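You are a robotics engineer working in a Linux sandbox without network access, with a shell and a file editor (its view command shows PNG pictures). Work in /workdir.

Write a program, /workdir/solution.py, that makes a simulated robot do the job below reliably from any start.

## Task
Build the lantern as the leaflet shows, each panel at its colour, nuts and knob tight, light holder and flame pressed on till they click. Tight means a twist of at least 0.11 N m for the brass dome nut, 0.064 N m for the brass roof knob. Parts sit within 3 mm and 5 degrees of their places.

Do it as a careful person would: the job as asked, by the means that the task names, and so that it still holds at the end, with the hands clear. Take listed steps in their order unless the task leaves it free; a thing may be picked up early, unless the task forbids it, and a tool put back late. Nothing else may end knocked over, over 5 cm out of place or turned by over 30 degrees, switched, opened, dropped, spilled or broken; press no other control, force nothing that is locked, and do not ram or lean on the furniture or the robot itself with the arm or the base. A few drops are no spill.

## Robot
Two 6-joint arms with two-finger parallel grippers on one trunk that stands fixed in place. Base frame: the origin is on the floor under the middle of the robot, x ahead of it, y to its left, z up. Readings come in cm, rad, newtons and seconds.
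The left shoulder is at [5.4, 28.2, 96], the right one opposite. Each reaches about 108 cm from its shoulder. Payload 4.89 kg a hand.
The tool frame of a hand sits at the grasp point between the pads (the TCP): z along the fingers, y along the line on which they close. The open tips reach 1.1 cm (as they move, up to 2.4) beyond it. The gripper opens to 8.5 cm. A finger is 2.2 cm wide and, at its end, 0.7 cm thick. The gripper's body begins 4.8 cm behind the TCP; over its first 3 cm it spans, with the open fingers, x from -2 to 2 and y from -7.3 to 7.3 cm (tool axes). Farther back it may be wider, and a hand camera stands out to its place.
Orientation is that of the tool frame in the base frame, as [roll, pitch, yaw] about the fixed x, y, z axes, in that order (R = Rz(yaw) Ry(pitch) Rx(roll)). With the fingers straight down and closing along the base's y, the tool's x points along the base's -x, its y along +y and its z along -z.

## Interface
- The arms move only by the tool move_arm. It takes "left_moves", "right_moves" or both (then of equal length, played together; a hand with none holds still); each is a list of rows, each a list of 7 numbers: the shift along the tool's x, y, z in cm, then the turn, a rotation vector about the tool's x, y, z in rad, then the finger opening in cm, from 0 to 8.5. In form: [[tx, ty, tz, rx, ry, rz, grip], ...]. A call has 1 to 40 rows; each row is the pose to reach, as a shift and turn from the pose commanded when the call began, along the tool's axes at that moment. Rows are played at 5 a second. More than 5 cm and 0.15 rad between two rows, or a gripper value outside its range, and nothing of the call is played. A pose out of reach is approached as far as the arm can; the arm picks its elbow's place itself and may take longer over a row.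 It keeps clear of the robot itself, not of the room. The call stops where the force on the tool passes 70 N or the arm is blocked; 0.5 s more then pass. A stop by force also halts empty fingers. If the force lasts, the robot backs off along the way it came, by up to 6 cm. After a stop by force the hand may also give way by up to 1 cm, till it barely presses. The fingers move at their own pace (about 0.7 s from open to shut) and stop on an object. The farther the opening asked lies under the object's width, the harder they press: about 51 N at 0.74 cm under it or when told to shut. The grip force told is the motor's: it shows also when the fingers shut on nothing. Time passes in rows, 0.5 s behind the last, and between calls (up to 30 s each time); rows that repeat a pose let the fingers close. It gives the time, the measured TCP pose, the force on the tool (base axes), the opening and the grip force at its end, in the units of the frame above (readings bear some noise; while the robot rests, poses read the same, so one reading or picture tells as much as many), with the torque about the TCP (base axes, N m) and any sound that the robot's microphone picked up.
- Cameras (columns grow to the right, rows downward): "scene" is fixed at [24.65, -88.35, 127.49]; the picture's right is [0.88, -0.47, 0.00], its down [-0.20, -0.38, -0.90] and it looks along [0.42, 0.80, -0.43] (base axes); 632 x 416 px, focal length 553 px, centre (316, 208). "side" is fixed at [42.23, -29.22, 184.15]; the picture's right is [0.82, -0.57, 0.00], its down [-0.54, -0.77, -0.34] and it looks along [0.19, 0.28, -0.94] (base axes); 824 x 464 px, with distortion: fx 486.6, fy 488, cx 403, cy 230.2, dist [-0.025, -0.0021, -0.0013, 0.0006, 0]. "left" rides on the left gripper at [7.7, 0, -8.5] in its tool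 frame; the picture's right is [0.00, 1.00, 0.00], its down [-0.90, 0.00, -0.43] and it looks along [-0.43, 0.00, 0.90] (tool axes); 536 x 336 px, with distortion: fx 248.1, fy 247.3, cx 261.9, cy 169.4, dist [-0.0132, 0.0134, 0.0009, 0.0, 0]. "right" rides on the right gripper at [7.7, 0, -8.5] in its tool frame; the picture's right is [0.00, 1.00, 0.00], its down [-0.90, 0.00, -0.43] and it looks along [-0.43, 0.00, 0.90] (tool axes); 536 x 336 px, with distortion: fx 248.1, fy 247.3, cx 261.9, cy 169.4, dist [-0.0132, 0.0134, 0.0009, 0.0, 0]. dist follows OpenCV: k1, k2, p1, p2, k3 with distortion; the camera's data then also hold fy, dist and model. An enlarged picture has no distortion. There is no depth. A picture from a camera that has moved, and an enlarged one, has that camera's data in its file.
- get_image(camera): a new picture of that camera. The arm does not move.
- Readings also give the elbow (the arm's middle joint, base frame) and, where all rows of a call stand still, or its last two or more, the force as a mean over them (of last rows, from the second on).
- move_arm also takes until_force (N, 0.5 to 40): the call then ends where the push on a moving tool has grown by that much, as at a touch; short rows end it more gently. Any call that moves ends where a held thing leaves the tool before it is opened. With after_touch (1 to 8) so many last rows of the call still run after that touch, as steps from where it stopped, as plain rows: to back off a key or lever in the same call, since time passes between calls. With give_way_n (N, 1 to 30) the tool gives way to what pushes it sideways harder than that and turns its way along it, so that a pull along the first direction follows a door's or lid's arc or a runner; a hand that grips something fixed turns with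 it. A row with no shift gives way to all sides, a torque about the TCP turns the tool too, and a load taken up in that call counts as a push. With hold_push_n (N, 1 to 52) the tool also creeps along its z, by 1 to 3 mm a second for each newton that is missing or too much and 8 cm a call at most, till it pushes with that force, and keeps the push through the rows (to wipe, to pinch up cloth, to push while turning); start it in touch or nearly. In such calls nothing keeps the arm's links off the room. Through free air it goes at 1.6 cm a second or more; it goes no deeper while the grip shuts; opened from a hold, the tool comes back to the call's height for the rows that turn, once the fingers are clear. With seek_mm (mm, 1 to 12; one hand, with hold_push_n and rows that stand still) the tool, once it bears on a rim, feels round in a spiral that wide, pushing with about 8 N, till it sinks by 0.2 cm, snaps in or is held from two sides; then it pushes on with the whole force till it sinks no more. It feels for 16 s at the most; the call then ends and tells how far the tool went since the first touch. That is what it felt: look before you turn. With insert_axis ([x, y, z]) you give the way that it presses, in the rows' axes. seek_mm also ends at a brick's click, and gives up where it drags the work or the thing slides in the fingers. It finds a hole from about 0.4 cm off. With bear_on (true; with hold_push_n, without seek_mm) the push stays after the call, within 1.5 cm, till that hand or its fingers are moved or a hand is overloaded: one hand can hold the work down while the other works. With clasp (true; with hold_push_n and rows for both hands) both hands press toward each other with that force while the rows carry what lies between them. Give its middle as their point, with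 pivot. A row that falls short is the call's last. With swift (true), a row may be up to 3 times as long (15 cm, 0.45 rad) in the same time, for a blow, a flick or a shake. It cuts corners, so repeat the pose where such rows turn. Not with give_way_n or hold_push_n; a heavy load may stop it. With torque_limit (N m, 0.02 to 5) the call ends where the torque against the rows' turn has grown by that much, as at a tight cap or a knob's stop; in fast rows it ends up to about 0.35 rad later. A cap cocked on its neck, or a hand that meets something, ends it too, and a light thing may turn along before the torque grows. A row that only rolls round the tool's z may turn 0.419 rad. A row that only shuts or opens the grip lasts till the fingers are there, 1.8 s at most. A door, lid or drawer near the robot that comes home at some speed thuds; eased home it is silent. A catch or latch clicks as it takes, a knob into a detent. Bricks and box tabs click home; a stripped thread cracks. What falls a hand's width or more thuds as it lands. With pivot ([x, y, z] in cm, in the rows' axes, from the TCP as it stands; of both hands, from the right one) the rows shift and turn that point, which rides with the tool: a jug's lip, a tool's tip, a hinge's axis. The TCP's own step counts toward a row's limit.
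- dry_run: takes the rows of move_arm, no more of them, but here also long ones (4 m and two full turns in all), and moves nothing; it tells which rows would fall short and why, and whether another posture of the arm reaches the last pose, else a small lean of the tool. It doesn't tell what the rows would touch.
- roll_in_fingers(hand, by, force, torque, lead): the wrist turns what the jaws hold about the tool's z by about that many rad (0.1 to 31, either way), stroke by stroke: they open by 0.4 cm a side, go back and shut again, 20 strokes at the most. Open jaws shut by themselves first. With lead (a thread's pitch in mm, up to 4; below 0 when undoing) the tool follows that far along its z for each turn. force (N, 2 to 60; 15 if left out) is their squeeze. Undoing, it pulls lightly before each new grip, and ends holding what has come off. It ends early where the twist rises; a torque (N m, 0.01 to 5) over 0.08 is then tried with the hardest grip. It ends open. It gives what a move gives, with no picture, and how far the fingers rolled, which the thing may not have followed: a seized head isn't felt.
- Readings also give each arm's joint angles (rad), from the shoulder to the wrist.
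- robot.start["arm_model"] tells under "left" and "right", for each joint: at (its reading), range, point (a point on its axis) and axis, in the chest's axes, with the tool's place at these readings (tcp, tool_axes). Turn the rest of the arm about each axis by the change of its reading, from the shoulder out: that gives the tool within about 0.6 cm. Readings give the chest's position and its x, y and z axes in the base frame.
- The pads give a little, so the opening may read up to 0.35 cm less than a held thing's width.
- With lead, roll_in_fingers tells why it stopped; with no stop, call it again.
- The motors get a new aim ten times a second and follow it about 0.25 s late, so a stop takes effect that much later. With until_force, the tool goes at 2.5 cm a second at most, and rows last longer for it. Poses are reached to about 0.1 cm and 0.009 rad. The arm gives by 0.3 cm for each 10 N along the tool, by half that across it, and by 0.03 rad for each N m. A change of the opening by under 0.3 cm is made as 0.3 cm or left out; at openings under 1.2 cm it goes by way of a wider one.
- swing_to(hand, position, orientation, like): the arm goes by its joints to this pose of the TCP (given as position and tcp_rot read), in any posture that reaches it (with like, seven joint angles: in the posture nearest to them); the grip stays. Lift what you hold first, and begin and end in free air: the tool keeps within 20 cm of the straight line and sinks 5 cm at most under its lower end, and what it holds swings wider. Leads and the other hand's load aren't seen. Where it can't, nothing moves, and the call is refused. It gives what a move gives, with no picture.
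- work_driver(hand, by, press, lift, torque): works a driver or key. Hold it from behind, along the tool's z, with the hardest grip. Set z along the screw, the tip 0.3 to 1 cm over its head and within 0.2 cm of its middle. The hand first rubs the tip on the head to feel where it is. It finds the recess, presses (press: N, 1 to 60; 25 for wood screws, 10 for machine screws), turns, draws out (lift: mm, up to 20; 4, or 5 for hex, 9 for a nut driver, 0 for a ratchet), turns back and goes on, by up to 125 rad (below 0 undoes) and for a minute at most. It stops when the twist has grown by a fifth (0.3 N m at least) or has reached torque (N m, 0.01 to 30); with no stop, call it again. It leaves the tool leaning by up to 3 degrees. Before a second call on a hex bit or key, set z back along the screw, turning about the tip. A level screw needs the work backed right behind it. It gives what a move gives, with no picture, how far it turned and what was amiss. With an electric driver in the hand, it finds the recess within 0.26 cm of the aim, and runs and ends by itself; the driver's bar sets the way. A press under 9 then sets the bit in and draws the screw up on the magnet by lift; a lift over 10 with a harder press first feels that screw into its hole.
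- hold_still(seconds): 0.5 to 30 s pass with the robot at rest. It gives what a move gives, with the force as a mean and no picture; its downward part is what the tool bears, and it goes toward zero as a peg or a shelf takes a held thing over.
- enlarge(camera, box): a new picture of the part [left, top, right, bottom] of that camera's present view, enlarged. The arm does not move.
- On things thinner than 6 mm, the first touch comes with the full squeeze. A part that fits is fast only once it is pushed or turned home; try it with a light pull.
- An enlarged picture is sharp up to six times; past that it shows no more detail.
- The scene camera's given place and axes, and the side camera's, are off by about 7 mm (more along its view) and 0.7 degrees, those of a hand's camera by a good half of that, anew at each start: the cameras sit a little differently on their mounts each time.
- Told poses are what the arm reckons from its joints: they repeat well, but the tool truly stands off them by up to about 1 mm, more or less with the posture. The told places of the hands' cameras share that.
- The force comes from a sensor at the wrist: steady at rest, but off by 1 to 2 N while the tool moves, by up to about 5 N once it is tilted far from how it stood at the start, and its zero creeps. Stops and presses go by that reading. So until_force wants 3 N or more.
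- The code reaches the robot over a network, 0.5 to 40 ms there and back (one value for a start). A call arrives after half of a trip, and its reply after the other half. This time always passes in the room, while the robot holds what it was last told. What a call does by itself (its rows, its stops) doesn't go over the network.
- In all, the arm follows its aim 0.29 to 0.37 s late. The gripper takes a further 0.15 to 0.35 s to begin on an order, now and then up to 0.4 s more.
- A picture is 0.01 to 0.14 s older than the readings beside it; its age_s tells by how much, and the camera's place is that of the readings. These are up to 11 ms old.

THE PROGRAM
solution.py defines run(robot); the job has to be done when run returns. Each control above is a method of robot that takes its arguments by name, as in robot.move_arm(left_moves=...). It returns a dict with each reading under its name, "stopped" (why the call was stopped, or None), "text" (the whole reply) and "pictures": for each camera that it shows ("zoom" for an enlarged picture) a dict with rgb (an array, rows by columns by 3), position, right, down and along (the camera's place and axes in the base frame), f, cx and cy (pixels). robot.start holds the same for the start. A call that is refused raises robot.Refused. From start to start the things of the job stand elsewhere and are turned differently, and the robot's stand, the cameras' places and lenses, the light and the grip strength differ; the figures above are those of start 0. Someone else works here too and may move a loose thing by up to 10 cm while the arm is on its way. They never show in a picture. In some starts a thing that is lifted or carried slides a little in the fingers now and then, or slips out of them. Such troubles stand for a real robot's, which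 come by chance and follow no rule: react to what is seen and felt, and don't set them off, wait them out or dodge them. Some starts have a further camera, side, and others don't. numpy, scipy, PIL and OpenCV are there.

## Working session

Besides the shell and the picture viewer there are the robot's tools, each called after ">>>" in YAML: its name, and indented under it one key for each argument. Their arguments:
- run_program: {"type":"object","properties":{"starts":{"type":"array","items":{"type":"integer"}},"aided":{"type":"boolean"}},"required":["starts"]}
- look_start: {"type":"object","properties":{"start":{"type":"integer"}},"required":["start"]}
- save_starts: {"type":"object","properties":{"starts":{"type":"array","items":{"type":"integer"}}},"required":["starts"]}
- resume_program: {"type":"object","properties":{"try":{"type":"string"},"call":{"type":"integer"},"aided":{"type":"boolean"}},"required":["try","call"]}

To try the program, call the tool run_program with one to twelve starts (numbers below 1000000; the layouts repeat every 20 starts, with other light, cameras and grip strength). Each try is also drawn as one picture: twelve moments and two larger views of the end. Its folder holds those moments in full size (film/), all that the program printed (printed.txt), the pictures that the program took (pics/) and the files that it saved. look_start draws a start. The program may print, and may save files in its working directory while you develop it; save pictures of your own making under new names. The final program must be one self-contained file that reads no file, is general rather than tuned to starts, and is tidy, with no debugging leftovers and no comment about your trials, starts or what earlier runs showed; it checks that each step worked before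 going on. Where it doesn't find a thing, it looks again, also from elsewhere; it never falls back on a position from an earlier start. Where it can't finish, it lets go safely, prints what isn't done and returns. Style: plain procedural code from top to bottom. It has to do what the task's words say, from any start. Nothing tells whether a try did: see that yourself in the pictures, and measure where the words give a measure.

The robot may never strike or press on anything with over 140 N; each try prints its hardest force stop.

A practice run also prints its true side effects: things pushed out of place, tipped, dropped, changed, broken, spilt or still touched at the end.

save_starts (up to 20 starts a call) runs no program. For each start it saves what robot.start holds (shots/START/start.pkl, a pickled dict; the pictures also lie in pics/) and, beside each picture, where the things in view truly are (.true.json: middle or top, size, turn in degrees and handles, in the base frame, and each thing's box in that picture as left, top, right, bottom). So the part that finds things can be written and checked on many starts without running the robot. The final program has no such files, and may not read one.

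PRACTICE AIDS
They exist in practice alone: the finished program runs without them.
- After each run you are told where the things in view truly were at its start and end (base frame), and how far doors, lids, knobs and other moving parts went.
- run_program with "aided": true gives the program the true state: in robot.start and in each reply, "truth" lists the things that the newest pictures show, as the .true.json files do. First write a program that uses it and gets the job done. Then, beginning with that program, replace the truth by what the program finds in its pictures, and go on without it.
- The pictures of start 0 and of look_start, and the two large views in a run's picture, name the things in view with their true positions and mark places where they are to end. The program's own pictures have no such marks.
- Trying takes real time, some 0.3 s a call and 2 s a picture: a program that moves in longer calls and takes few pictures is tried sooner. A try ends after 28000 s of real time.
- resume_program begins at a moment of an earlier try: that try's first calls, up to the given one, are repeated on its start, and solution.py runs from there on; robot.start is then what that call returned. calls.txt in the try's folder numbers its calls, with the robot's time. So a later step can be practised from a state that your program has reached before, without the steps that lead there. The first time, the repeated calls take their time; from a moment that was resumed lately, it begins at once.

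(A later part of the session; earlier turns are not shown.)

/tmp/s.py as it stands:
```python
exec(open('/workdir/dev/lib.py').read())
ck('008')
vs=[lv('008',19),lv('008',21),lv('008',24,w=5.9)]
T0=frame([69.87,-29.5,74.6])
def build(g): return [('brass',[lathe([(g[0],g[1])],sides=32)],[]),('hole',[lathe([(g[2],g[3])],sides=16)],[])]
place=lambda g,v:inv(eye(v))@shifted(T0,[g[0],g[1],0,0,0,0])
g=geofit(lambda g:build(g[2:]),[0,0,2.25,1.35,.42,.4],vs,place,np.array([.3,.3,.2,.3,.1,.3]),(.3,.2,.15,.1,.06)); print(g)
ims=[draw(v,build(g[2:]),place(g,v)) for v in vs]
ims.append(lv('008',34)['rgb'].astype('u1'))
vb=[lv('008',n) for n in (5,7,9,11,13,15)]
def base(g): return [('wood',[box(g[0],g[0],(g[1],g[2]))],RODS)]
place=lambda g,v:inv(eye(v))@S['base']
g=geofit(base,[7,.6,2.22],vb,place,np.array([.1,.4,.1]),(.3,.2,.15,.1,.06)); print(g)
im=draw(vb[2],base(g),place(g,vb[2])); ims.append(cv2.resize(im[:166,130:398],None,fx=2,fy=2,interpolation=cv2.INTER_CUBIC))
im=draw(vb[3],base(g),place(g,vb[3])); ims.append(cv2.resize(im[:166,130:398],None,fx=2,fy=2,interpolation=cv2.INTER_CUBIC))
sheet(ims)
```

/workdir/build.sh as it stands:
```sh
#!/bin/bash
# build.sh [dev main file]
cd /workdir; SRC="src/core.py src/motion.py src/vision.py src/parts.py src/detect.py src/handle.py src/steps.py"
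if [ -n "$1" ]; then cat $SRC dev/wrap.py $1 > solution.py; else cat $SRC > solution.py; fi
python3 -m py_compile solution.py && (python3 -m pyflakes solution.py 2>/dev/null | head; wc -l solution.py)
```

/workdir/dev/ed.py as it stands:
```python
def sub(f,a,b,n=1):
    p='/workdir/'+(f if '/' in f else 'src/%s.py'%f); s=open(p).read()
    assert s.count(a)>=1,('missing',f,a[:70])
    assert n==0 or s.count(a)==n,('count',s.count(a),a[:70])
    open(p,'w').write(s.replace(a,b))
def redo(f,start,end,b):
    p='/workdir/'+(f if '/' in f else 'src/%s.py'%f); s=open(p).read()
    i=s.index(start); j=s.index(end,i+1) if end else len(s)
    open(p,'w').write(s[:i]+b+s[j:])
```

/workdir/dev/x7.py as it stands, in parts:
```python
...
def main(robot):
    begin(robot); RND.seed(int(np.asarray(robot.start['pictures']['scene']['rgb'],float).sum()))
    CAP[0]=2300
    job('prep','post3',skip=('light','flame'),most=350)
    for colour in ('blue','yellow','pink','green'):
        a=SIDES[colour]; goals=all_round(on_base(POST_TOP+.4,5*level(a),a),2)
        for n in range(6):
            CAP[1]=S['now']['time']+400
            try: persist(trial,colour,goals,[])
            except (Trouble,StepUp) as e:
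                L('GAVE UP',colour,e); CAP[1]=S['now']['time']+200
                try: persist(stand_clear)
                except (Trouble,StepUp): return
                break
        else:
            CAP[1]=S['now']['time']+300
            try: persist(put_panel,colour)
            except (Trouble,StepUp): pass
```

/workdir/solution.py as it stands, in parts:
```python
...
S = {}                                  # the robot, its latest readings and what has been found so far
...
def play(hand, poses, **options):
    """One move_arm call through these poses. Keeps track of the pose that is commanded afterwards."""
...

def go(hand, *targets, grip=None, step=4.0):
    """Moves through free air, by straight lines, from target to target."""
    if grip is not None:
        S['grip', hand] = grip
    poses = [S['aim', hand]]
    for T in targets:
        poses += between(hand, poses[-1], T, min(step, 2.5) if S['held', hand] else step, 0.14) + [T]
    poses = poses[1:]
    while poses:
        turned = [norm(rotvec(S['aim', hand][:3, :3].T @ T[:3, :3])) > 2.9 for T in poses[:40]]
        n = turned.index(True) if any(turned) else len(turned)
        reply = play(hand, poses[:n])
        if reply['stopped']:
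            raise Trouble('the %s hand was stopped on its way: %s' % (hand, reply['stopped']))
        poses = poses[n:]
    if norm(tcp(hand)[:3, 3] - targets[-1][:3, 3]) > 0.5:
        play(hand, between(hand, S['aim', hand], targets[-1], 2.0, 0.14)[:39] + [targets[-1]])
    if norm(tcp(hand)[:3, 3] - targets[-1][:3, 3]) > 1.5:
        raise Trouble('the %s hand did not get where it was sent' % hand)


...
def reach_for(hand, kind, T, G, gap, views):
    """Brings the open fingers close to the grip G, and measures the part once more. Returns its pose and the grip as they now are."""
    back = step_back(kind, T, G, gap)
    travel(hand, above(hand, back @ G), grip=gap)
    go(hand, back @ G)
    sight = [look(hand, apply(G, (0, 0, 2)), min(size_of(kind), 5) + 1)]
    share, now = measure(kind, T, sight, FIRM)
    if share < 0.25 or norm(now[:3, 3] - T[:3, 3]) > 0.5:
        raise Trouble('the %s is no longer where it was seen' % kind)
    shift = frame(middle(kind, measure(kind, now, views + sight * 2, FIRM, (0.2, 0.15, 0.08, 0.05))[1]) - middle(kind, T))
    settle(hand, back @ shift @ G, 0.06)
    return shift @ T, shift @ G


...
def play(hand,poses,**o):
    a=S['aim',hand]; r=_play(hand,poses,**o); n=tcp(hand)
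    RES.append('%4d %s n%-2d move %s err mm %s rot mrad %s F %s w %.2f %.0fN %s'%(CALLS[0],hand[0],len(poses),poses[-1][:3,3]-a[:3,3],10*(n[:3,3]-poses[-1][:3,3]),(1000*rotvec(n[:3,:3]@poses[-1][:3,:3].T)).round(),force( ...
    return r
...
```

```bash
cd /workdir && cat > /tmp/e6.py <<'E'
exec(open('/workdir/dev/ed.py').read())
sub('motion',"def go(hand, *targets, grip=None, step=4.0):\n    \"\"\"Moves through free air, by straight lines, from target to target.\"\"\"","def go(hand, *targets, grip=None, step=4.0, wary=False):\n    \"\"\"Moves through free air, by straight lines, from target to target. A wary hand goes slowly and stops at a touch.\"\"\"")
sub('motion',"        reply = play(hand, poses[:n])\n","        reply = play(hand, poses[:n], until_force=10.0) if wary else play(hand, poses[:n])\n")
sub('handle',"    go(hand, back @ G)\n","    go(hand, back @ G, wary=S['attempt'] > 0)\n")
E
python3 /tmp/e6.py; ./build.sh dev/x7.py && sed -i 's/CAP\[0\]=2300/CAP[0]=900/' solution.py && timeout 500 python3 -u smoke.py 0.005 1 | tail -5;  ./build.sh dev/x7.py; grep -n "CAP\[0\]=" solution.py
```

```text
2255 solution.py
TIME UP
calls 901 cpu 12 real 11
2255 solution.py
2240:    CAP[0]=2300
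```

>>> run_program:
  starts: [72,73,74,75,76,77,78,79,80,81,82,83]

```text
start 72: the program ran to its end; ended at 2302 s after 1095 calls; force stops 0; side effects: ln panel sun is still touched; picture: runs/029_start72/film.png
truly, at the start (base frame, cm): lantern base middle [76.8, -16.4, 81.9], turned -94.0 degrees; grooved corner post middle [64.9, 14.8, 80.6], turned -98.0 degrees; yellow sun panel middle [78.3, 23.1, 80.5], turned -98.0 degrees; grooved corner post middle [63.9, 7.9, 80.6], turned -8.0 degrees; green leaf panel middle [64.8, 24.9, 80.5], turned -98.0 degrees; grooved corner post middle [73.8, 13.6, 80.6], turned 82.0 degrees; blue wave panel middle [85.1, 22.2, 80.5], turned -98.0 degrees; grooved corner post middle [72.8, 6.7, 80.6], turned -98.0 degrees; pink heart panel middle [71.6, 24.0, 80.5], turned -98.0 degrees; battery tea light middle [67.2, -40.0, 76.1], turned -174.0 degrees; lantern top frame middle [80.4, -36.4, 76.1], turned -93.0 degrees; lantern roof middle [79.5, -50.9, 77.0], turned -93.0 degrees; brass dome nut middle [62.2, -30.3, 75.5], turned -93.0 degrees; brass dome nut middle [61.9, -35.3, 75.5], turned -93.0 degrees; brass dome nut middle [60.4, -44.8, 75.5], turned -165.0 degrees; brass dome nut middle [65.0, -48.0, 75.5], turned 123.0 degrees
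truly, at the end (base frame, cm): lantern base middle [76.8, -16.4, 81.9], turned -94.0 degrees; grooved corner post middle [81.4, -21.7, 81.8], turned 87.0 degrees; yellow sun panel middle [76.7, 11.3, 88.4], turned 88.0 degrees; grooved corner post middle [71.5, -21.1, 81.8], turned -4.0 degrees; green leaf panel middle [65.6, 21.1, 80.5], turned -97.0 degrees; grooved corner post middle [82.1, -11.8, 81.8], turned 176.0 degrees; blue wave panel middle [69.4, -66.2, 74.1], turned 15.0 degrees; grooved corner post middle [72.1, -11.2, 81.8], turned -93.0 degrees; pink heart panel middle [72.0, 20.2, 80.5], turned -97.0 degrees; battery tea light middle [67.2, -40.0, 76.1], turned -174.0 degrees; lantern top frame middle [80.4, -36.4, 76.1], turned -93.0 degrees; lantern roof middle [79.5, -50.9, 77.0], turned -93.0 degrees; brass dome nut middle [62.2, -30.3, 75.5], turned -93.0 degrees; brass dome nut middle [61.9, -35.3, 75.5], turned -93.0 degrees; brass dome nut middle [60.4, -44.8, 75.5], turned -165.0 degrees; brass dome nut middle [65.0, -48.0, 75.5], turned 123.0 degrees
TIME UP
calls 1095 cpu 195 real 3186

start 73: the program ran to its end; ended at 2301 s after 1138 calls; force stops 0; side effects: ln panel sun is still touched; picture: runs/029_start73/film.png
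truly, at the start (base frame, cm): lantern base middle [71.8, -7.5, 81.9], turned -97.0 degrees; grooved corner post middle [60.4, 26.1, 80.6], turned -96.0 degrees; yellow sun panel middle [73.6, 34.8, 80.5], turned -96.0 degrees; grooved corner post middle [59.7, 19.2, 80.6], turned -6.0 degrees; green leaf panel middle [60.0, 36.2, 80.5], turned -96.0 degrees; grooved corner post middle [69.3, 25.2, 80.6], turned 84.0 degrees; blue wave panel middle [80.3, 34.1, 80.5], turned -96.0 degrees; grooved corner post middle [68.6, 18.3, 80.6], turned -96.0 degrees; pink heart panel middle [66.8, 35.5, 80.5], turned -96.0 degrees; battery tea light middle [64.8, -32.5, 76.1], turned -90.0 degrees; lantern top frame middle [76.6, -28.5, 76.1], turned -90.0 degrees; lantern roof middle [76.6, -43.0, 77.0], turned -90.0 degrees; brass dome nut middle [53.2, -18.4, 74.9], turned -4.0 degrees; brass dome nut middle [58.1, -28.5, 75.5], turned -90.0 degrees; brass dome nut middle [58.1, -33.5, 75.5], turned -90.0 degrees; brass dome nut middle [58.1, -38.5, 75.5], turned -90.0 degrees
truly, at the end (base frame, cm): lantern base middle [72.7, -7.7, 81.9], turned -102.0 degrees; grooved corner post middle [68.8, -1.8, 81.8], turned -103.0 degrees; yellow sun panel middle [72.6, 8.8, 74.8], turned -98.0 degrees; grooved corner post middle [66.8, -11.5, 81.8], turned -13.0 degrees; green leaf panel middle [60.0, 35.1, 80.5], turned -96.0 degrees; grooved corner post middle [78.6, -3.9, 81.8], turned 164.0 degrees; blue wave panel middle [60.0, 2.9, 74.1], turned 156.0 degrees; grooved corner post middle [76.5, -13.7, 81.8], turned 78.0 degrees; pink heart panel middle [66.5, 34.5, 80.5], turned -96.0 degrees; battery tea light middle [64.8, -32.5, 76.1], turned -90.0 degrees; lantern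 top frame middle [76.6, -28.5, 76.1], turned -90.0 degrees; lantern roof middle [76.6, -43.0, 77.0], turned -90.0 degrees; brass dome nut middle [53.2, -18.4, 74.9], turned -4.0 degrees; brass dome nut middle [58.1, -28.5, 75.5], turned -90.0 degrees; brass dome nut middle [58.1, -33.5, 75.5], turned -90.0 degrees; brass dome nut middle [58.1, -38.5, 75.5], turned -90.0 degrees
TIME UP
calls 1138 cpu 256 real 3085

start 74: the program ran to its end; ended at 2308 s after 1043 calls; force stops 0; side effects: none; picture: runs/029_start74/film.png
truly, at the start (base frame, cm): lantern base middle [80.9, -21.7, 81.9], turned -97.0 degrees; grooved corner post middle [69.9, 12.1, 80.6], turned -97.0 degrees; yellow sun panel middle [83.3, 20.4, 80.5], turned -97.0 degrees; grooved corner post middle [69.0, 5.1, 80.6], turned -7.0 degrees; green leaf panel middle [69.8, 22.2, 80.5], turned -97.0 degrees; grooved corner post middle [78.8, 10.9, 80.6], turned 83.0 degrees; blue wave panel middle [90.1, 19.5, 80.5], turned -97.0 degrees; grooved corner post middle [77.9, 4.0, 80.6], turned -97.0 degrees; pink heart panel middle [76.6, 21.3, 80.5], turned -97.0 degrees; battery tea light middle [74.3, -45.8, 76.1], turned -86.0 degrees; lantern top frame middle [85.8, -41.0, 76.1], turned -86.0 degrees; lantern roof middle [90.3, -56.0, 77.0], turned -93.0 degrees; brass dome nut middle [66.8, -36.5, 75.5], turned 87.0 degrees; brass dome nut middle [67.3, -42.2, 75.5], turned -86.0 degrees; brass dome nut middle [67.7, -47.2, 75.5], turned -86.0 degrees; brass dome nut middle [68.0, -52.2, 75.5], turned -86.0 degrees
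truly, at the end (base frame, cm): lantern base middle [81.0, -21.6, 81.9], turned -97.0 degrees; grooved corner post middle [76.7, -16.0, 81.8], turned -97.0 degrees; yellow sun panel middle [80.8, 12.6, 79.8], turned -99.0 degrees; grooved corner post middle [75.5, -25.9, 81.8], turned -7.0 degrees; green leaf panel middle [72.1, 2.0, 76.1], turned 137.0 degrees; grooved corner post middle [86.5, -17.3, 81.8], turned 172.0 degrees; blue wave panel middle [86.7, 0.8, 74.7], turned -5.0 degrees; grooved corner post middle [85.3, -27.1, 81.8], turned 83.0 degrees; pink heart panel middle [78.2, 15.6, 80.5], turned -99.0 degrees; battery tea light middle [74.3, -45.8, 76.1], turned -86.0 degrees; lantern top frame middle [85.8, -41.0, 76.1], turned -86.0 degrees; lantern roof middle [90.3, -56.0, 77.0], turned -93.0 degrees; brass dome nut middle [66.8, -36.5, 75.5], turned 87.0 degrees; brass dome nut middle [67.3, -42.2, 75.5], turned -86.0 degrees; brass dome nut middle [67.7, -47.2, 75.5], turned -86.0 degrees; brass dome nut middle [68.0, -52.2, 75.5], turned -86.0 degrees
TIME UP
calls 1043 cpu 454 real 2997

start 75: the program ran to its end; ended at 2302 s after 1110 calls; force stops 0; side effects: none; picture: runs/029_start75/film.png
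truly, at the start (base frame, cm): lantern base middle [75.0, -6.4, 81.9], turned -86.0 degrees; grooved corner post middle [64.3, 24.8, 80.6], turned -91.0 degrees; yellow sun panel middle [76.6, 34.7, 80.5], turned -91.0 degrees; grooved corner post middle [64.2, 17.8, 80.6], turned -1.0 degrees; green leaf panel middle [63.0, 34.8, 80.5], turned -91.0 degrees; grooved corner post middle [73.3, 24.7, 80.6], turned 89.0 degrees; blue wave panel middle [83.4, 34.6, 80.5], turned -91.0 degrees; grooved corner post middle [73.2, 17.7, 80.6], turned -91.0 degrees; pink heart panel middle [69.8, 34.8, 80.5], turned -91.0 degrees; battery tea light middle [69.6, -30.9, 76.1], turned -121.0 degrees; lantern top frame middle [82.5, -26.3, 76.1], turned -94.0 degrees; lantern roof middle [81.6, -40.8, 77.0], turned -94.0 degrees; brass dome nut middle [66.4, -20.3, 75.5], turned -36.0 degrees; brass dome nut middle [64.1, -25.2, 75.5], turned -94.0 degrees; brass dome nut middle [62.4, -28.9, 75.5], turned 13.0 degrees; brass dome nut middle [61.3, -36.3, 75.5], turned -39.0 degrees
truly, at the end (base frame, cm): lantern base middle [76.0, -6.3, 81.9], turned -93.0 degrees; grooved corner post middle [80.7, -11.6, 81.8], turned 87.0 degrees; yellow sun panel middle [86.1, 14.2, 74.7], turned -132.0 degrees; grooved corner post middle [70.7, -11.0, 81.8], turned -2.0 degrees; green leaf panel middle [61.5, 31.6, 74.9], turned -108.0 degrees; grooved corner post middle [81.3, -1.6, 81.8], turned 176.0 degrees; blue wave panel middle [65.2, 2.4, 74.8], turned -9.0 degrees; grooved corner post middle [71.3, -1.1, 81.8], turned -91.0 degrees; pink heart panel middle [69.1, 6.9, 75.8], turned 122.0 degrees; battery tea light middle [69.6, -30.9, 76.1], turned -121.0 degrees; lantern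 top frame middle [82.5, -26.3, 76.1], turned -94.0 degrees; lantern roof middle [81.6, -40.8, 77.0], turned -94.0 degrees; brass dome nut middle [66.4, -20.3, 75.5], turned -36.0 degrees; brass dome nut middle [64.1, -25.2, 75.5], turned -94.0 degrees; brass dome nut middle [62.4, -28.9, 75.5], turned 13.0 degrees; brass dome nut middle [61.3, -36.3, 75.5], turned -39.0 degrees
TIME UP
calls 1110 cpu 254 real 2972

start 76: the program ran to its end; ended at 2315 s after 1139 calls; force stops 0; side effects: none; picture: runs/029_start76/film.png
truly, at the start (base frame, cm): lantern base middle [81.9, -11.3, 81.9], turned -92.0 degrees; grooved corner post middle [69.3, 20.9, 80.6], turned -93.0 degrees; yellow sun panel middle [82.1, 30.2, 80.5], turned -93.0 degrees; grooved corner post middle [69.0, 13.9, 80.6], turned -3.0 degrees; green leaf panel middle [68.5, 30.9, 80.5], turned -93.0 degrees; grooved corner post middle [78.3, 20.4, 80.6], turned 87.0 degrees; blue wave panel middle [88.9, 29.8, 80.5], turned -93.0 degrees; grooved corner post middle [77.9, 13.4, 80.6], turned -93.0 degrees; pink heart panel middle [75.3, 30.6, 80.5], turned -93.0 degrees; battery tea light middle [74.4, -35.7, 76.1], turned -88.0 degrees; lantern top frame middle [86.0, -31.2, 76.1], turned -88.0 degrees; lantern roof middle [86.6, -45.7, 77.0], turned -88.0 degrees; brass dome nut middle [67.3, -26.9, 75.5], turned -88.0 degrees; brass dome nut middle [67.5, -31.9, 75.5], turned -88.0 degrees; brass dome nut middle [67.7, -36.9, 75.5], turned -88.0 degrees; brass dome nut middle [72.0, -41.7, 75.5], turned -18.0 degrees
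truly, at the end (base frame, cm): lantern base middle [78.5, -11.3, 81.9], turned -93.0 degrees; grooved corner post middle [83.2, -16.6, 81.8], turned 87.0 degrees; yellow sun panel middle [99.4, 35.5, 74.1], turned -16.0 degrees; grooved corner post middle [73.3, -16.0, 81.8], turned -3.0 degrees; green leaf panel middle [78.1, -0.2, 75.5], turned -112.0 degrees; grooved corner post middle [83.9, -6.7, 81.8], turned 176.0 degrees; blue wave panel middle [86.1, 7.8, 74.7], turned -105.0 degrees; grooved corner post middle [73.9, -6.0, 81.8], turned -93.0 degrees; pink heart panel middle [91.4, 11.2, 75.2], turned -88.0 degrees; battery tea light middle [74.4, -35.7, 76.1], turned -88.0 degrees; lantern top frame middle [86.0, -31.2, 76.1], turned -88.0 degrees; lantern roof middle [86.6, -45.7, 77.0], turned -88.0 degrees; brass dome nut middle [67.3, -26.9, 75.5], turned -88.0 degrees; brass dome nut middle [67.5, -31.9, 75.5], turned -88.0 degrees; brass dome nut middle [67.7, -36.9, 75.5], turned -88.0 degrees; brass dome nut middle [72.0, -41.7, 75.5], turned -18.0 degrees
TIME UP
calls 1139 cpu 227 real 2730

start 77: the program ran to its end; ended at 2302 s after 1120 calls; force stops 0; side effects: ln panel heart is still touched; picture: runs/029_start77/film.png
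truly, at the start (base frame, cm): lantern base middle [79.9, -21.5, 81.9], turned -93.0 degrees; grooved corner post middle [71.0, 8.8, 80.6], turned -88.0 degrees; yellow sun panel middle [82.9, 19.3, 80.5], turned -88.0 degrees; grooved corner post middle [71.3, 1.8, 80.6], turned 2.0 degrees; green leaf panel middle [69.3, 18.7, 80.5], turned -88.0 degrees; grooved corner post middle [80.0, 9.2, 80.6], turned 92.0 degrees; blue wave panel middle [89.6, 19.6, 80.5], turned -88.0 degrees; grooved corner post middle [80.3, 2.2, 80.6], turned -88.0 degrees; pink heart panel middle [76.1, 19.0, 80.5], turned -88.0 degrees; battery tea light middle [74.1, -47.9, 76.1], turned 179.0 degrees; lantern top frame middle [86.4, -43.1, 76.1], turned -91.0 degrees; lantern roof middle [82.4, -57.5, 77.0], turned -28.0 degrees; brass dome nut middle [66.1, -35.2, 75.5], turned 163.0 degrees; brass dome nut middle [66.3, -42.4, 75.5], turned 180.0 degrees; brass dome nut middle [66.6, -47.3, 75.5], turned 127.0 degrees; brass dome nut middle [70.3, -52.8, 75.5], turned 68.0 degrees
truly, at the end (base frame, cm): lantern base middle [80.2, -22.0, 81.9], turned -97.0 degrees; grooved corner post middle [84.6, -27.6, 81.8], turned 83.0 degrees; yellow sun panel middle [87.8, -3.8, 74.7], turned -101.0 degrees; grooved corner post middle [74.7, -26.4, 81.8], turned -8.0 degrees; green leaf panel middle [71.0, 15.1, 80.5], turned -97.0 degrees; grooved corner post middle [85.9, -17.7, 81.8], turned 173.0 degrees; blue wave panel middle [71.5, -66.4, 78.3], turned -180.0 degrees; grooved corner post middle [75.9, -16.5, 81.8], turned -99.0 degrees; pink heart panel middle [75.9, -8.3, 92.2], turned 123.0 degrees; battery tea light middle [74.1, -47.9, 76.1], turned 179.0 degrees;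 lantern top frame middle [86.4, -43.1, 76.1], turned -91.0 degrees; lantern roof middle [82.4, -57.5, 77.0], turned -28.0 degrees; brass dome nut middle [66.1, -35.2, 75.5], turned 163.0 degrees; brass dome nut middle [66.3, -42.4, 75.5], turned 180.0 degrees; brass dome nut middle [66.6, -47.3, 75.5], turned 127.0 degrees; brass dome nut middle [70.3, -52.8, 75.5], turned 68.0 degrees
TIME UP
calls 1120 cpu 204 real 3093

start 78: the program ran to its end; ended at 2301 s after 1103 calls; force stops 0; side effects: none; picture: runs/029_start78/film.png
truly, at the start (base frame, cm): lantern base middle [75.6, -20.4, 81.9], turned -89.0 degrees; grooved corner post middle [62.9, 9.9, 80.6], turned -90.0 degrees; yellow sun panel middle [75.2, 19.9, 80.5], turned -90.0 degrees; grooved corner post middle [62.9, 2.9, 80.6], turned 0.0 degrees; green leaf panel middle [61.6, 19.9, 80.5], turned -90.0 degrees; grooved corner post middle [71.9, 9.9, 80.6], turned 90.0 degrees; blue wave panel middle [82.0, 19.9, 80.5], turned -90.0 degrees; grooved corner post middle [71.9, 2.9, 80.6], turned -90.0 degrees; pink heart panel middle [68.4, 19.9, 80.5], turned -90.0 degrees; battery tea light middle [69.3, -49.0, 76.1], turned 114.0 degrees; lantern top frame middle [81.6, -43.5, 76.1], turned -90.0 degrees; lantern roof middle [81.6, -58.0, 77.0], turned -90.0 degrees; brass dome nut middle [62.6, -36.9, 75.5], turned 24.0 degrees; brass dome nut middle [60.5, -44.3, 75.5], turned 18.0 degrees; brass dome nut middle [61.0, -50.1, 75.5], turned -141.0 degrees; brass dome nut middle [63.1, -53.5, 75.5], turned -90.0 degrees
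truly, at the end (base frame, cm): lantern base middle [75.5, -20.4, 81.9], turned -88.0 degrees; grooved corner post middle [80.6, -25.3, 81.8], turned 92.0 degrees; yellow sun panel middle [70.5, -20.5, 81.7], turned -88.0 degrees; grooved corner post middle [70.4, -15.6, 81.8], turned -87.0 degrees; green leaf panel middle [64.7, 19.9, 80.5], turned -89.0 degrees; grooved corner post middle [80.3, -15.3, 81.8], turned -178.0 degrees; blue wave panel middle [69.6, -10.2, 75.5], turned -91.0 degrees; grooved corner post middle [70.6, -25.5, 81.8], turned -3.0 degrees; pink heart panel middle [71.5, 20.0, 80.5], turned -89.0 degrees; battery tea light middle [69.3, -49.0, 76.1], turned 114.0 degrees; lantern top frame middle [81.6, -43.5, 76.1], turned -90.0 degrees; lantern roof middle [81.6, -58.0, 77.0], turned -90.0 degrees; brass dome nut middle [62.6, -36.9, 75.5], turned 24.0 degrees; brass dome nut middle [60.5, -44.3, 75.5], turned 18.0 degrees; brass dome nut middle [61.0, -50.1, 75.5], turned -141.0 degrees; brass dome nut middle [63.1, -53.5, 75.5], turned -90.0 degrees
TIME UP
calls 1103 cpu 216 real 3209

start 79: the program ran to its end; ended at 2304 s after 1178 calls; force stops 0; side effects: ln panel leaf is still touched; picture: runs/029_start79/film.png
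truly, at the start (base frame, cm): lantern base middle [86.4, -13.0, 81.9], turned -93.0 degrees; grooved corner post middle [74.2, 19.6, 80.6], turned -87.0 degrees; yellow sun panel middle [86.0, 30.2, 80.5], turned -87.0 degrees; grooved corner post middle [74.6, 12.6, 80.6], turned 3.0 degrees; green leaf panel middle [72.4, 29.6, 80.5], turned -87.0 degrees; grooved corner post middle [83.2, 20.1, 80.6], turned 93.0 degrees; blue wave panel middle [92.8, 30.5, 80.5], turned -87.0 degrees; grooved corner post middle [83.6, 13.1, 80.6], turned -87.0 degrees; pink heart panel middle [79.2, 29.9, 80.5], turned -87.0 degrees; battery tea light middle [78.6, -36.1, 76.1], turned 1.0 degrees; lantern top frame middle [91.6, -33.5, 76.1], turned -90.0 degrees; lantern roof middle [91.6, -48.0, 77.0], turned -90.0 degrees; brass dome nut middle [68.2, -24.6, 74.9], turned 110.0 degrees; brass dome nut middle [73.2, -31.9, 75.5], turned 73.0 degrees; brass dome nut middle [71.7, -39.9, 75.5], turned -112.0 degrees; brass dome nut middle [75.2, -46.0, 75.5], turned -173.0 degrees
truly, at the end (base frame, cm): lantern base middle [78.9, -13.9, 81.9], turned -98.0 degrees; grooved corner post middle [83.1, -19.5, 81.8], turned 82.0 degrees; yellow sun panel middle [76.6, 4.0, 74.9], turned 156.0 degrees; grooved corner post middle [73.2, -18.1, 81.8], turned -9.0 degrees; green leaf panel middle [82.7, -2.2, 97.9], turned -8.0 degrees; grooved corner post middle [84.5, -9.7, 81.8], turned 172.0 degrees; blue wave panel middle [78.5, 1.7, 74.1], turned -53.0 degrees; grooved corner post middle [74.7, -8.3, 81.8], turned -102.0 degrees; pink heart panel middle [71.9, 5.1, 75.1], turned 108.0 degrees; battery tea light middle [78.6, -36.1, 76.1], turned 1.0 degrees; lantern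 top frame middle [91.6, -33.5, 76.1], turned -90.0 degrees; lantern roof middle [91.6, -48.0, 77.0], turned -90.0 degrees; brass dome nut middle [68.2, -24.6, 74.9], turned 110.0 degrees; brass dome nut middle [73.2, -31.9, 75.5], turned 73.0 degrees; brass dome nut middle [71.7, -39.9, 75.5], turned -112.0 degrees; brass dome nut middle [75.2, -46.0, 75.5], turned -173.0 degrees
TIME UP
calls 1178 cpu 290 real 2984

start 80: the program ran to its end; ended at 2301 s after 1076 calls; force stops 0; side effects: ln panel sun is still touched; ln panel sun does not stay where it was left; picture: runs/029_start80/film.png
truly, at the start (base frame, cm): lantern base middle [74.2, -12.2, 81.9], turned -93.0 degrees; grooved corner post middle [64.6, 19.3, 80.6], turned -84.0 degrees; yellow sun panel middle [75.8, 30.4, 80.5], turned -84.0 degrees; grooved corner post middle [65.2, 12.3, 80.6], turned 6.0 degrees; green leaf panel middle [62.2, 29.1, 80.5], turned -84.0 degrees; grooved corner post middle [73.5, 20.1, 80.6], turned 96.0 degrees; blue wave panel middle [82.5, 31.1, 80.5], turned -84.0 degrees; grooved corner post middle [74.2, 13.2, 80.6], turned -84.0 degrees; pink heart panel middle [69.0, 29.7, 80.5], turned -84.0 degrees; battery tea light middle [69.5, -37.5, 76.1], turned -92.0 degrees; lantern top frame middle [81.4, -33.8, 76.1], turned -92.0 degrees; lantern roof middle [81.0, -48.3, 77.0], turned -92.0 degrees; brass dome nut middle [61.2, -21.6, 74.9], turned -169.0 degrees; brass dome nut middle [62.9, -33.3, 75.5], turned -92.0 degrees; brass dome nut middle [62.7, -38.3, 75.5], turned -92.0 degrees; brass dome nut middle [67.7, -43.1, 75.5], turned -150.0 degrees
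truly, at the end (base frame, cm): lantern base middle [74.5, -13.2, 81.9], turned -86.0 degrees; grooved corner post middle [69.2, -8.5, 81.8], turned -87.0 degrees; yellow sun panel middle [69.6, 2.0, 91.4], turned 24.0 degrees; grooved corner post middle [69.8, -18.5, 81.8], turned 5.0 degrees; green leaf panel middle [62.2, 31.6, 80.5], turned -83.0 degrees; grooved corner post middle [79.1, -7.8, 81.8], turned -176.0 degrees; blue wave panel middle [65.6, -33.2, 76.5], turned 160.0 degrees; grooved corner post middle [79.8, -17.7, 81.8], turned 93.0 degrees; pink heart panel middle [69.0, 32.4, 80.5], turned -83.0 degrees; battery tea light middle [69.6, -37.7, 76.1], turned -92.0 degrees; lantern top frame middle [81.4, -33.8, 76.1], turned -92.0 degrees; lantern roof middle [81.0, -48.3, 77.0], turned -92.0 degrees; brass dome nut middle [61.2, -21.6, 74.9], turned -169.0 degrees; brass dome nut middle [62.9, -33.3, 75.5], turned -91.0 degrees; brass dome nut middle [62.7, -38.3, 75.5], turned -92.0 degrees; brass dome nut middle [67.7, -43.1, 75.5], turned -150.0 degrees
TIME UP
calls 1076 cpu 219 real 3110

start 81: the program ran to its end; ended at 2204 s after 1081 calls; force stops 0; side effects: none; picture: runs/029_start81/film.png
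truly, at the start (base frame, cm): lantern base middle [86.2, -17.1, 81.9], turned -100.0 degrees; grooved corner post middle [75.6, 11.5, 80.6], turned -90.0 degrees; yellow sun panel middle [87.8, 21.5, 80.5], turned -90.0 degrees; grooved corner post middle [75.6, 4.5, 80.6], turned 0.0 degrees; green leaf panel middle [74.2, 21.5, 80.5], turned -90.0 degrees; grooved corner post middle [84.6, 11.5, 80.6], turned 90.0 degrees; blue wave panel middle [94.6, 21.5, 80.5], turned -90.0 degrees; grooved corner post middle [84.6, 4.5, 80.6], turned -90.0 degrees; pink heart panel middle [81.0, 21.5, 80.5], turned -90.0 degrees; battery tea light middle [77.7, -42.8, 76.1], turned -37.0 degrees; lantern top frame middle [91.2, -37.6, 76.1], turned -95.0 degrees; lantern roof middle [90.0, -52.0, 77.0], turned -95.0 degrees; brass dome nut middle [73.2, -31.1, 75.5], turned -95.0 degrees; brass dome nut middle [72.8, -36.1, 75.5], turned -95.0 degrees; brass dome nut middle [70.7, -42.1, 75.5], turned 9.0 degrees; brass dome nut middle [72.0, -46.0, 75.5], turned -95.0 degrees
truly, at the end (base frame, cm): lantern base middle [80.8, -17.3, 81.9], turned -100.0 degrees; grooved corner post middle [84.9, -23.1, 81.8], turned 82.0 degrees; yellow sun panel middle [82.3, 1.1, 75.6], turned -102.0 degrees; grooved corner post middle [75.1, -21.4, 81.8], turned -11.0 degrees; green leaf panel middle [88.6, -4.1, 75.1], turned -111.0 degrees; grooved corner post middle [86.6, -13.3, 81.8], turned 172.0 degrees; blue wave panel middle [69.8, -66.0, 74.1], turned -90.0 degrees; grooved corner post middle [76.8, -11.6, 81.8], turned -102.0 degrees; pink heart panel middle [73.8, -5.9, 75.4], turned -91.0 degrees; battery tea light middle [77.7, -42.8, 76.1], turned -37.0 degrees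; lantern top frame middle [91.2, -37.6, 76.1], turned -95.0 degrees; lantern roof middle [90.0, -52.0, 77.0], turned -95.0 degrees; brass dome nut middle [73.2, -31.1, 75.5], turned -95.0 degrees; brass dome nut middle [72.8, -36.1, 75.5], turned -95.0 degrees; brass dome nut middle [70.7, -42.1, 75.5], turned 9.0 degrees; brass dome nut middle [72.0, -46.0, 75.5], turned -95.0 degrees
calls 1081 cpu 303 real 3198

start 82: the program ran to its end; ended at 2302 s after 1119 calls; force stops 0; side effects: ln panel sun is still touched; picture: runs/029_start82/film.png
truly, at the start (base frame, cm): lantern base middle [76.2, -16.1, 81.9], turned -88.0 degrees; grooved corner post middle [64.5, 15.2, 80.6], turned -96.0 degrees; yellow sun panel middle [77.6, 23.9, 80.5], turned -96.0 degrees; grooved corner post middle [63.8, 8.2, 80.6], turned -6.0 degrees; green leaf panel middle [64.1, 25.2, 80.5], turned -96.0 degrees; grooved corner post middle [73.4, 14.3, 80.6], turned 84.0 degrees; blue wave panel middle [84.4, 23.2, 80.5], turned -96.0 degrees; grooved corner post middle [72.8, 7.3, 80.6], turned -96.0 degrees; pink heart panel middle [70.9, 24.6, 80.5], turned -96.0 degrees; battery tea light middle [69.2, -41.2, 76.1], turned -86.0 degrees; lantern top frame middle [80.6, -36.3, 76.1], turned -86.0 degrees; lantern roof middle [84.1, -50.9, 77.0], turned -111.0 degrees; brass dome nut middle [61.8, -32.7, 75.5], turned -86.0 degrees; brass dome nut middle [59.8, -39.4, 75.5], turned 94.0 degrees; brass dome nut middle [64.3, -40.9, 75.5], turned -114.0 degrees; brass dome nut middle [67.5, -45.9, 75.5], turned 99.0 degrees
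truly, at the end (base frame, cm): lantern base middle [77.0, -17.3, 81.9], turned -87.0 degrees; grooved corner post middle [82.2, -22.0, 81.8], turned 89.0 degrees; yellow sun panel middle [66.6, -7.5, 74.2], turned -36.0 degrees; grooved corner post middle [72.2, -22.4, 81.8], turned 3.0 degrees; green leaf panel middle [64.7, 25.1, 80.5], turned -94.0 degrees; grooved corner post middle [81.7, -12.0, 81.8], turned -176.0 degrees; blue wave panel middle [82.0, -16.9, 81.7], turned 93.0 degrees; grooved corner post middle [71.8, -12.5, 81.8], turned -87.0 degrees; pink heart panel middle [71.2, 24.6, 80.5], turned -95.0 degrees; battery tea light middle [69.2, -41.2, 76.1], turned -86.0 degrees; lantern top frame middle [80.6, -36.3, 76.1], turned -86.0 degrees; lantern roof middle [84.1, -50.9, 77.0], turned -111.0 degrees; brass dome nut middle [61.8, -32.7, 75.5], turned -86.0 degrees; brass dome nut middle [59.8, -39.4, 75.5], turned 94.0 degrees; brass dome nut middle [64.3, -40.9, 75.5], turned -114.0 degrees; brass dome nut middle [67.5, -45.9, 75.5], turned 99.0 degrees
TIME UP
calls 1119 cpu 233 real 3159

start 83: the program ran to its end; ended at 2301 s after 1121 calls; force stops 0; side effects: none; picture: runs/029_start83/film.png
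truly, at the start (base frame, cm): lantern base middle [70.8, -22.2, 81.9], turned -75.0 degrees; grooved corner post middle [60.7, 8.6, 80.6], turned -94.0 degrees; yellow sun panel middle [73.7, 17.6, 80.5], turned -94.0 degrees; grooved corner post middle [60.2, 1.6, 80.6], turned -4.0 degrees; green leaf panel middle [60.1, 18.7, 80.5], turned -94.0 degrees; grooved corner post middle [69.7, 7.9, 80.6], turned 86.0 degrees; blue wave panel middle [80.5, 17.1, 80.5], turned -94.0 degrees; grooved corner post middle [69.2, 0.9, 80.6], turned -94.0 degrees; pink heart panel middle [66.9, 18.2, 80.5], turned -94.0 degrees; battery tea light middle [64.6, -47.0, 76.1], turned -88.0 degrees; lantern top frame middle [76.3, -42.5, 76.1], turned -88.0 degrees; lantern roof middle [76.8, -57.0, 77.0], turned -88.0 degrees; brass dome nut middle [58.9, -39.2, 75.5], turned 133.0 degrees; brass dome nut middle [57.8, -43.2, 75.5], turned -88.0 degrees; brass dome nut middle [58.0, -48.2, 75.5], turned -88.0 degrees; brass dome nut middle [58.2, -53.2, 75.5], turned -88.0 degrees
truly, at the end (base frame, cm): lantern base middle [70.7, -22.0, 81.9], turned -75.0 degrees; grooved corner post middle [76.8, -25.5, 81.8], turned 105.0 degrees; yellow sun panel middle [65.9, -23.2, 81.7], turned -75.0 degrees; grooved corner post middle [67.2, -28.1, 81.8], turned 14.0 degrees; green leaf panel middle [59.5, 23.9, 80.5], turned -90.0 degrees; grooved corner post middle [74.3, -15.9, 81.8], turned -166.0 degrees; blue wave panel middle [60.5, -6.3, 74.1], turned -94.0 degrees; grooved corner post middle [64.7, -18.4, 81.8], turned -75.0 degrees; pink heart panel middle [62.2, 12.0, 75.9], turned -117.0 degrees; battery tea light middle [64.6, -47.0, 76.1], turned -88.0 degrees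; lantern top frame middle [76.3, -42.5, 76.1], turned -88.0 degrees; lantern roof middle [76.8, -57.0, 77.0], turned -88.0 degrees; brass dome nut middle [58.9, -39.2, 75.5], turned 133.0 degrees; brass dome nut middle [57.8, -43.2, 75.5], turned -88.0 degrees; brass dome nut middle [58.0, -48.2, 75.5], turned -88.0 degrees; brass dome nut middle [58.2, -53.2, 75.5], turned -88.0 degrees
TIME UP
calls 1121 cpu 226 real 2939
```

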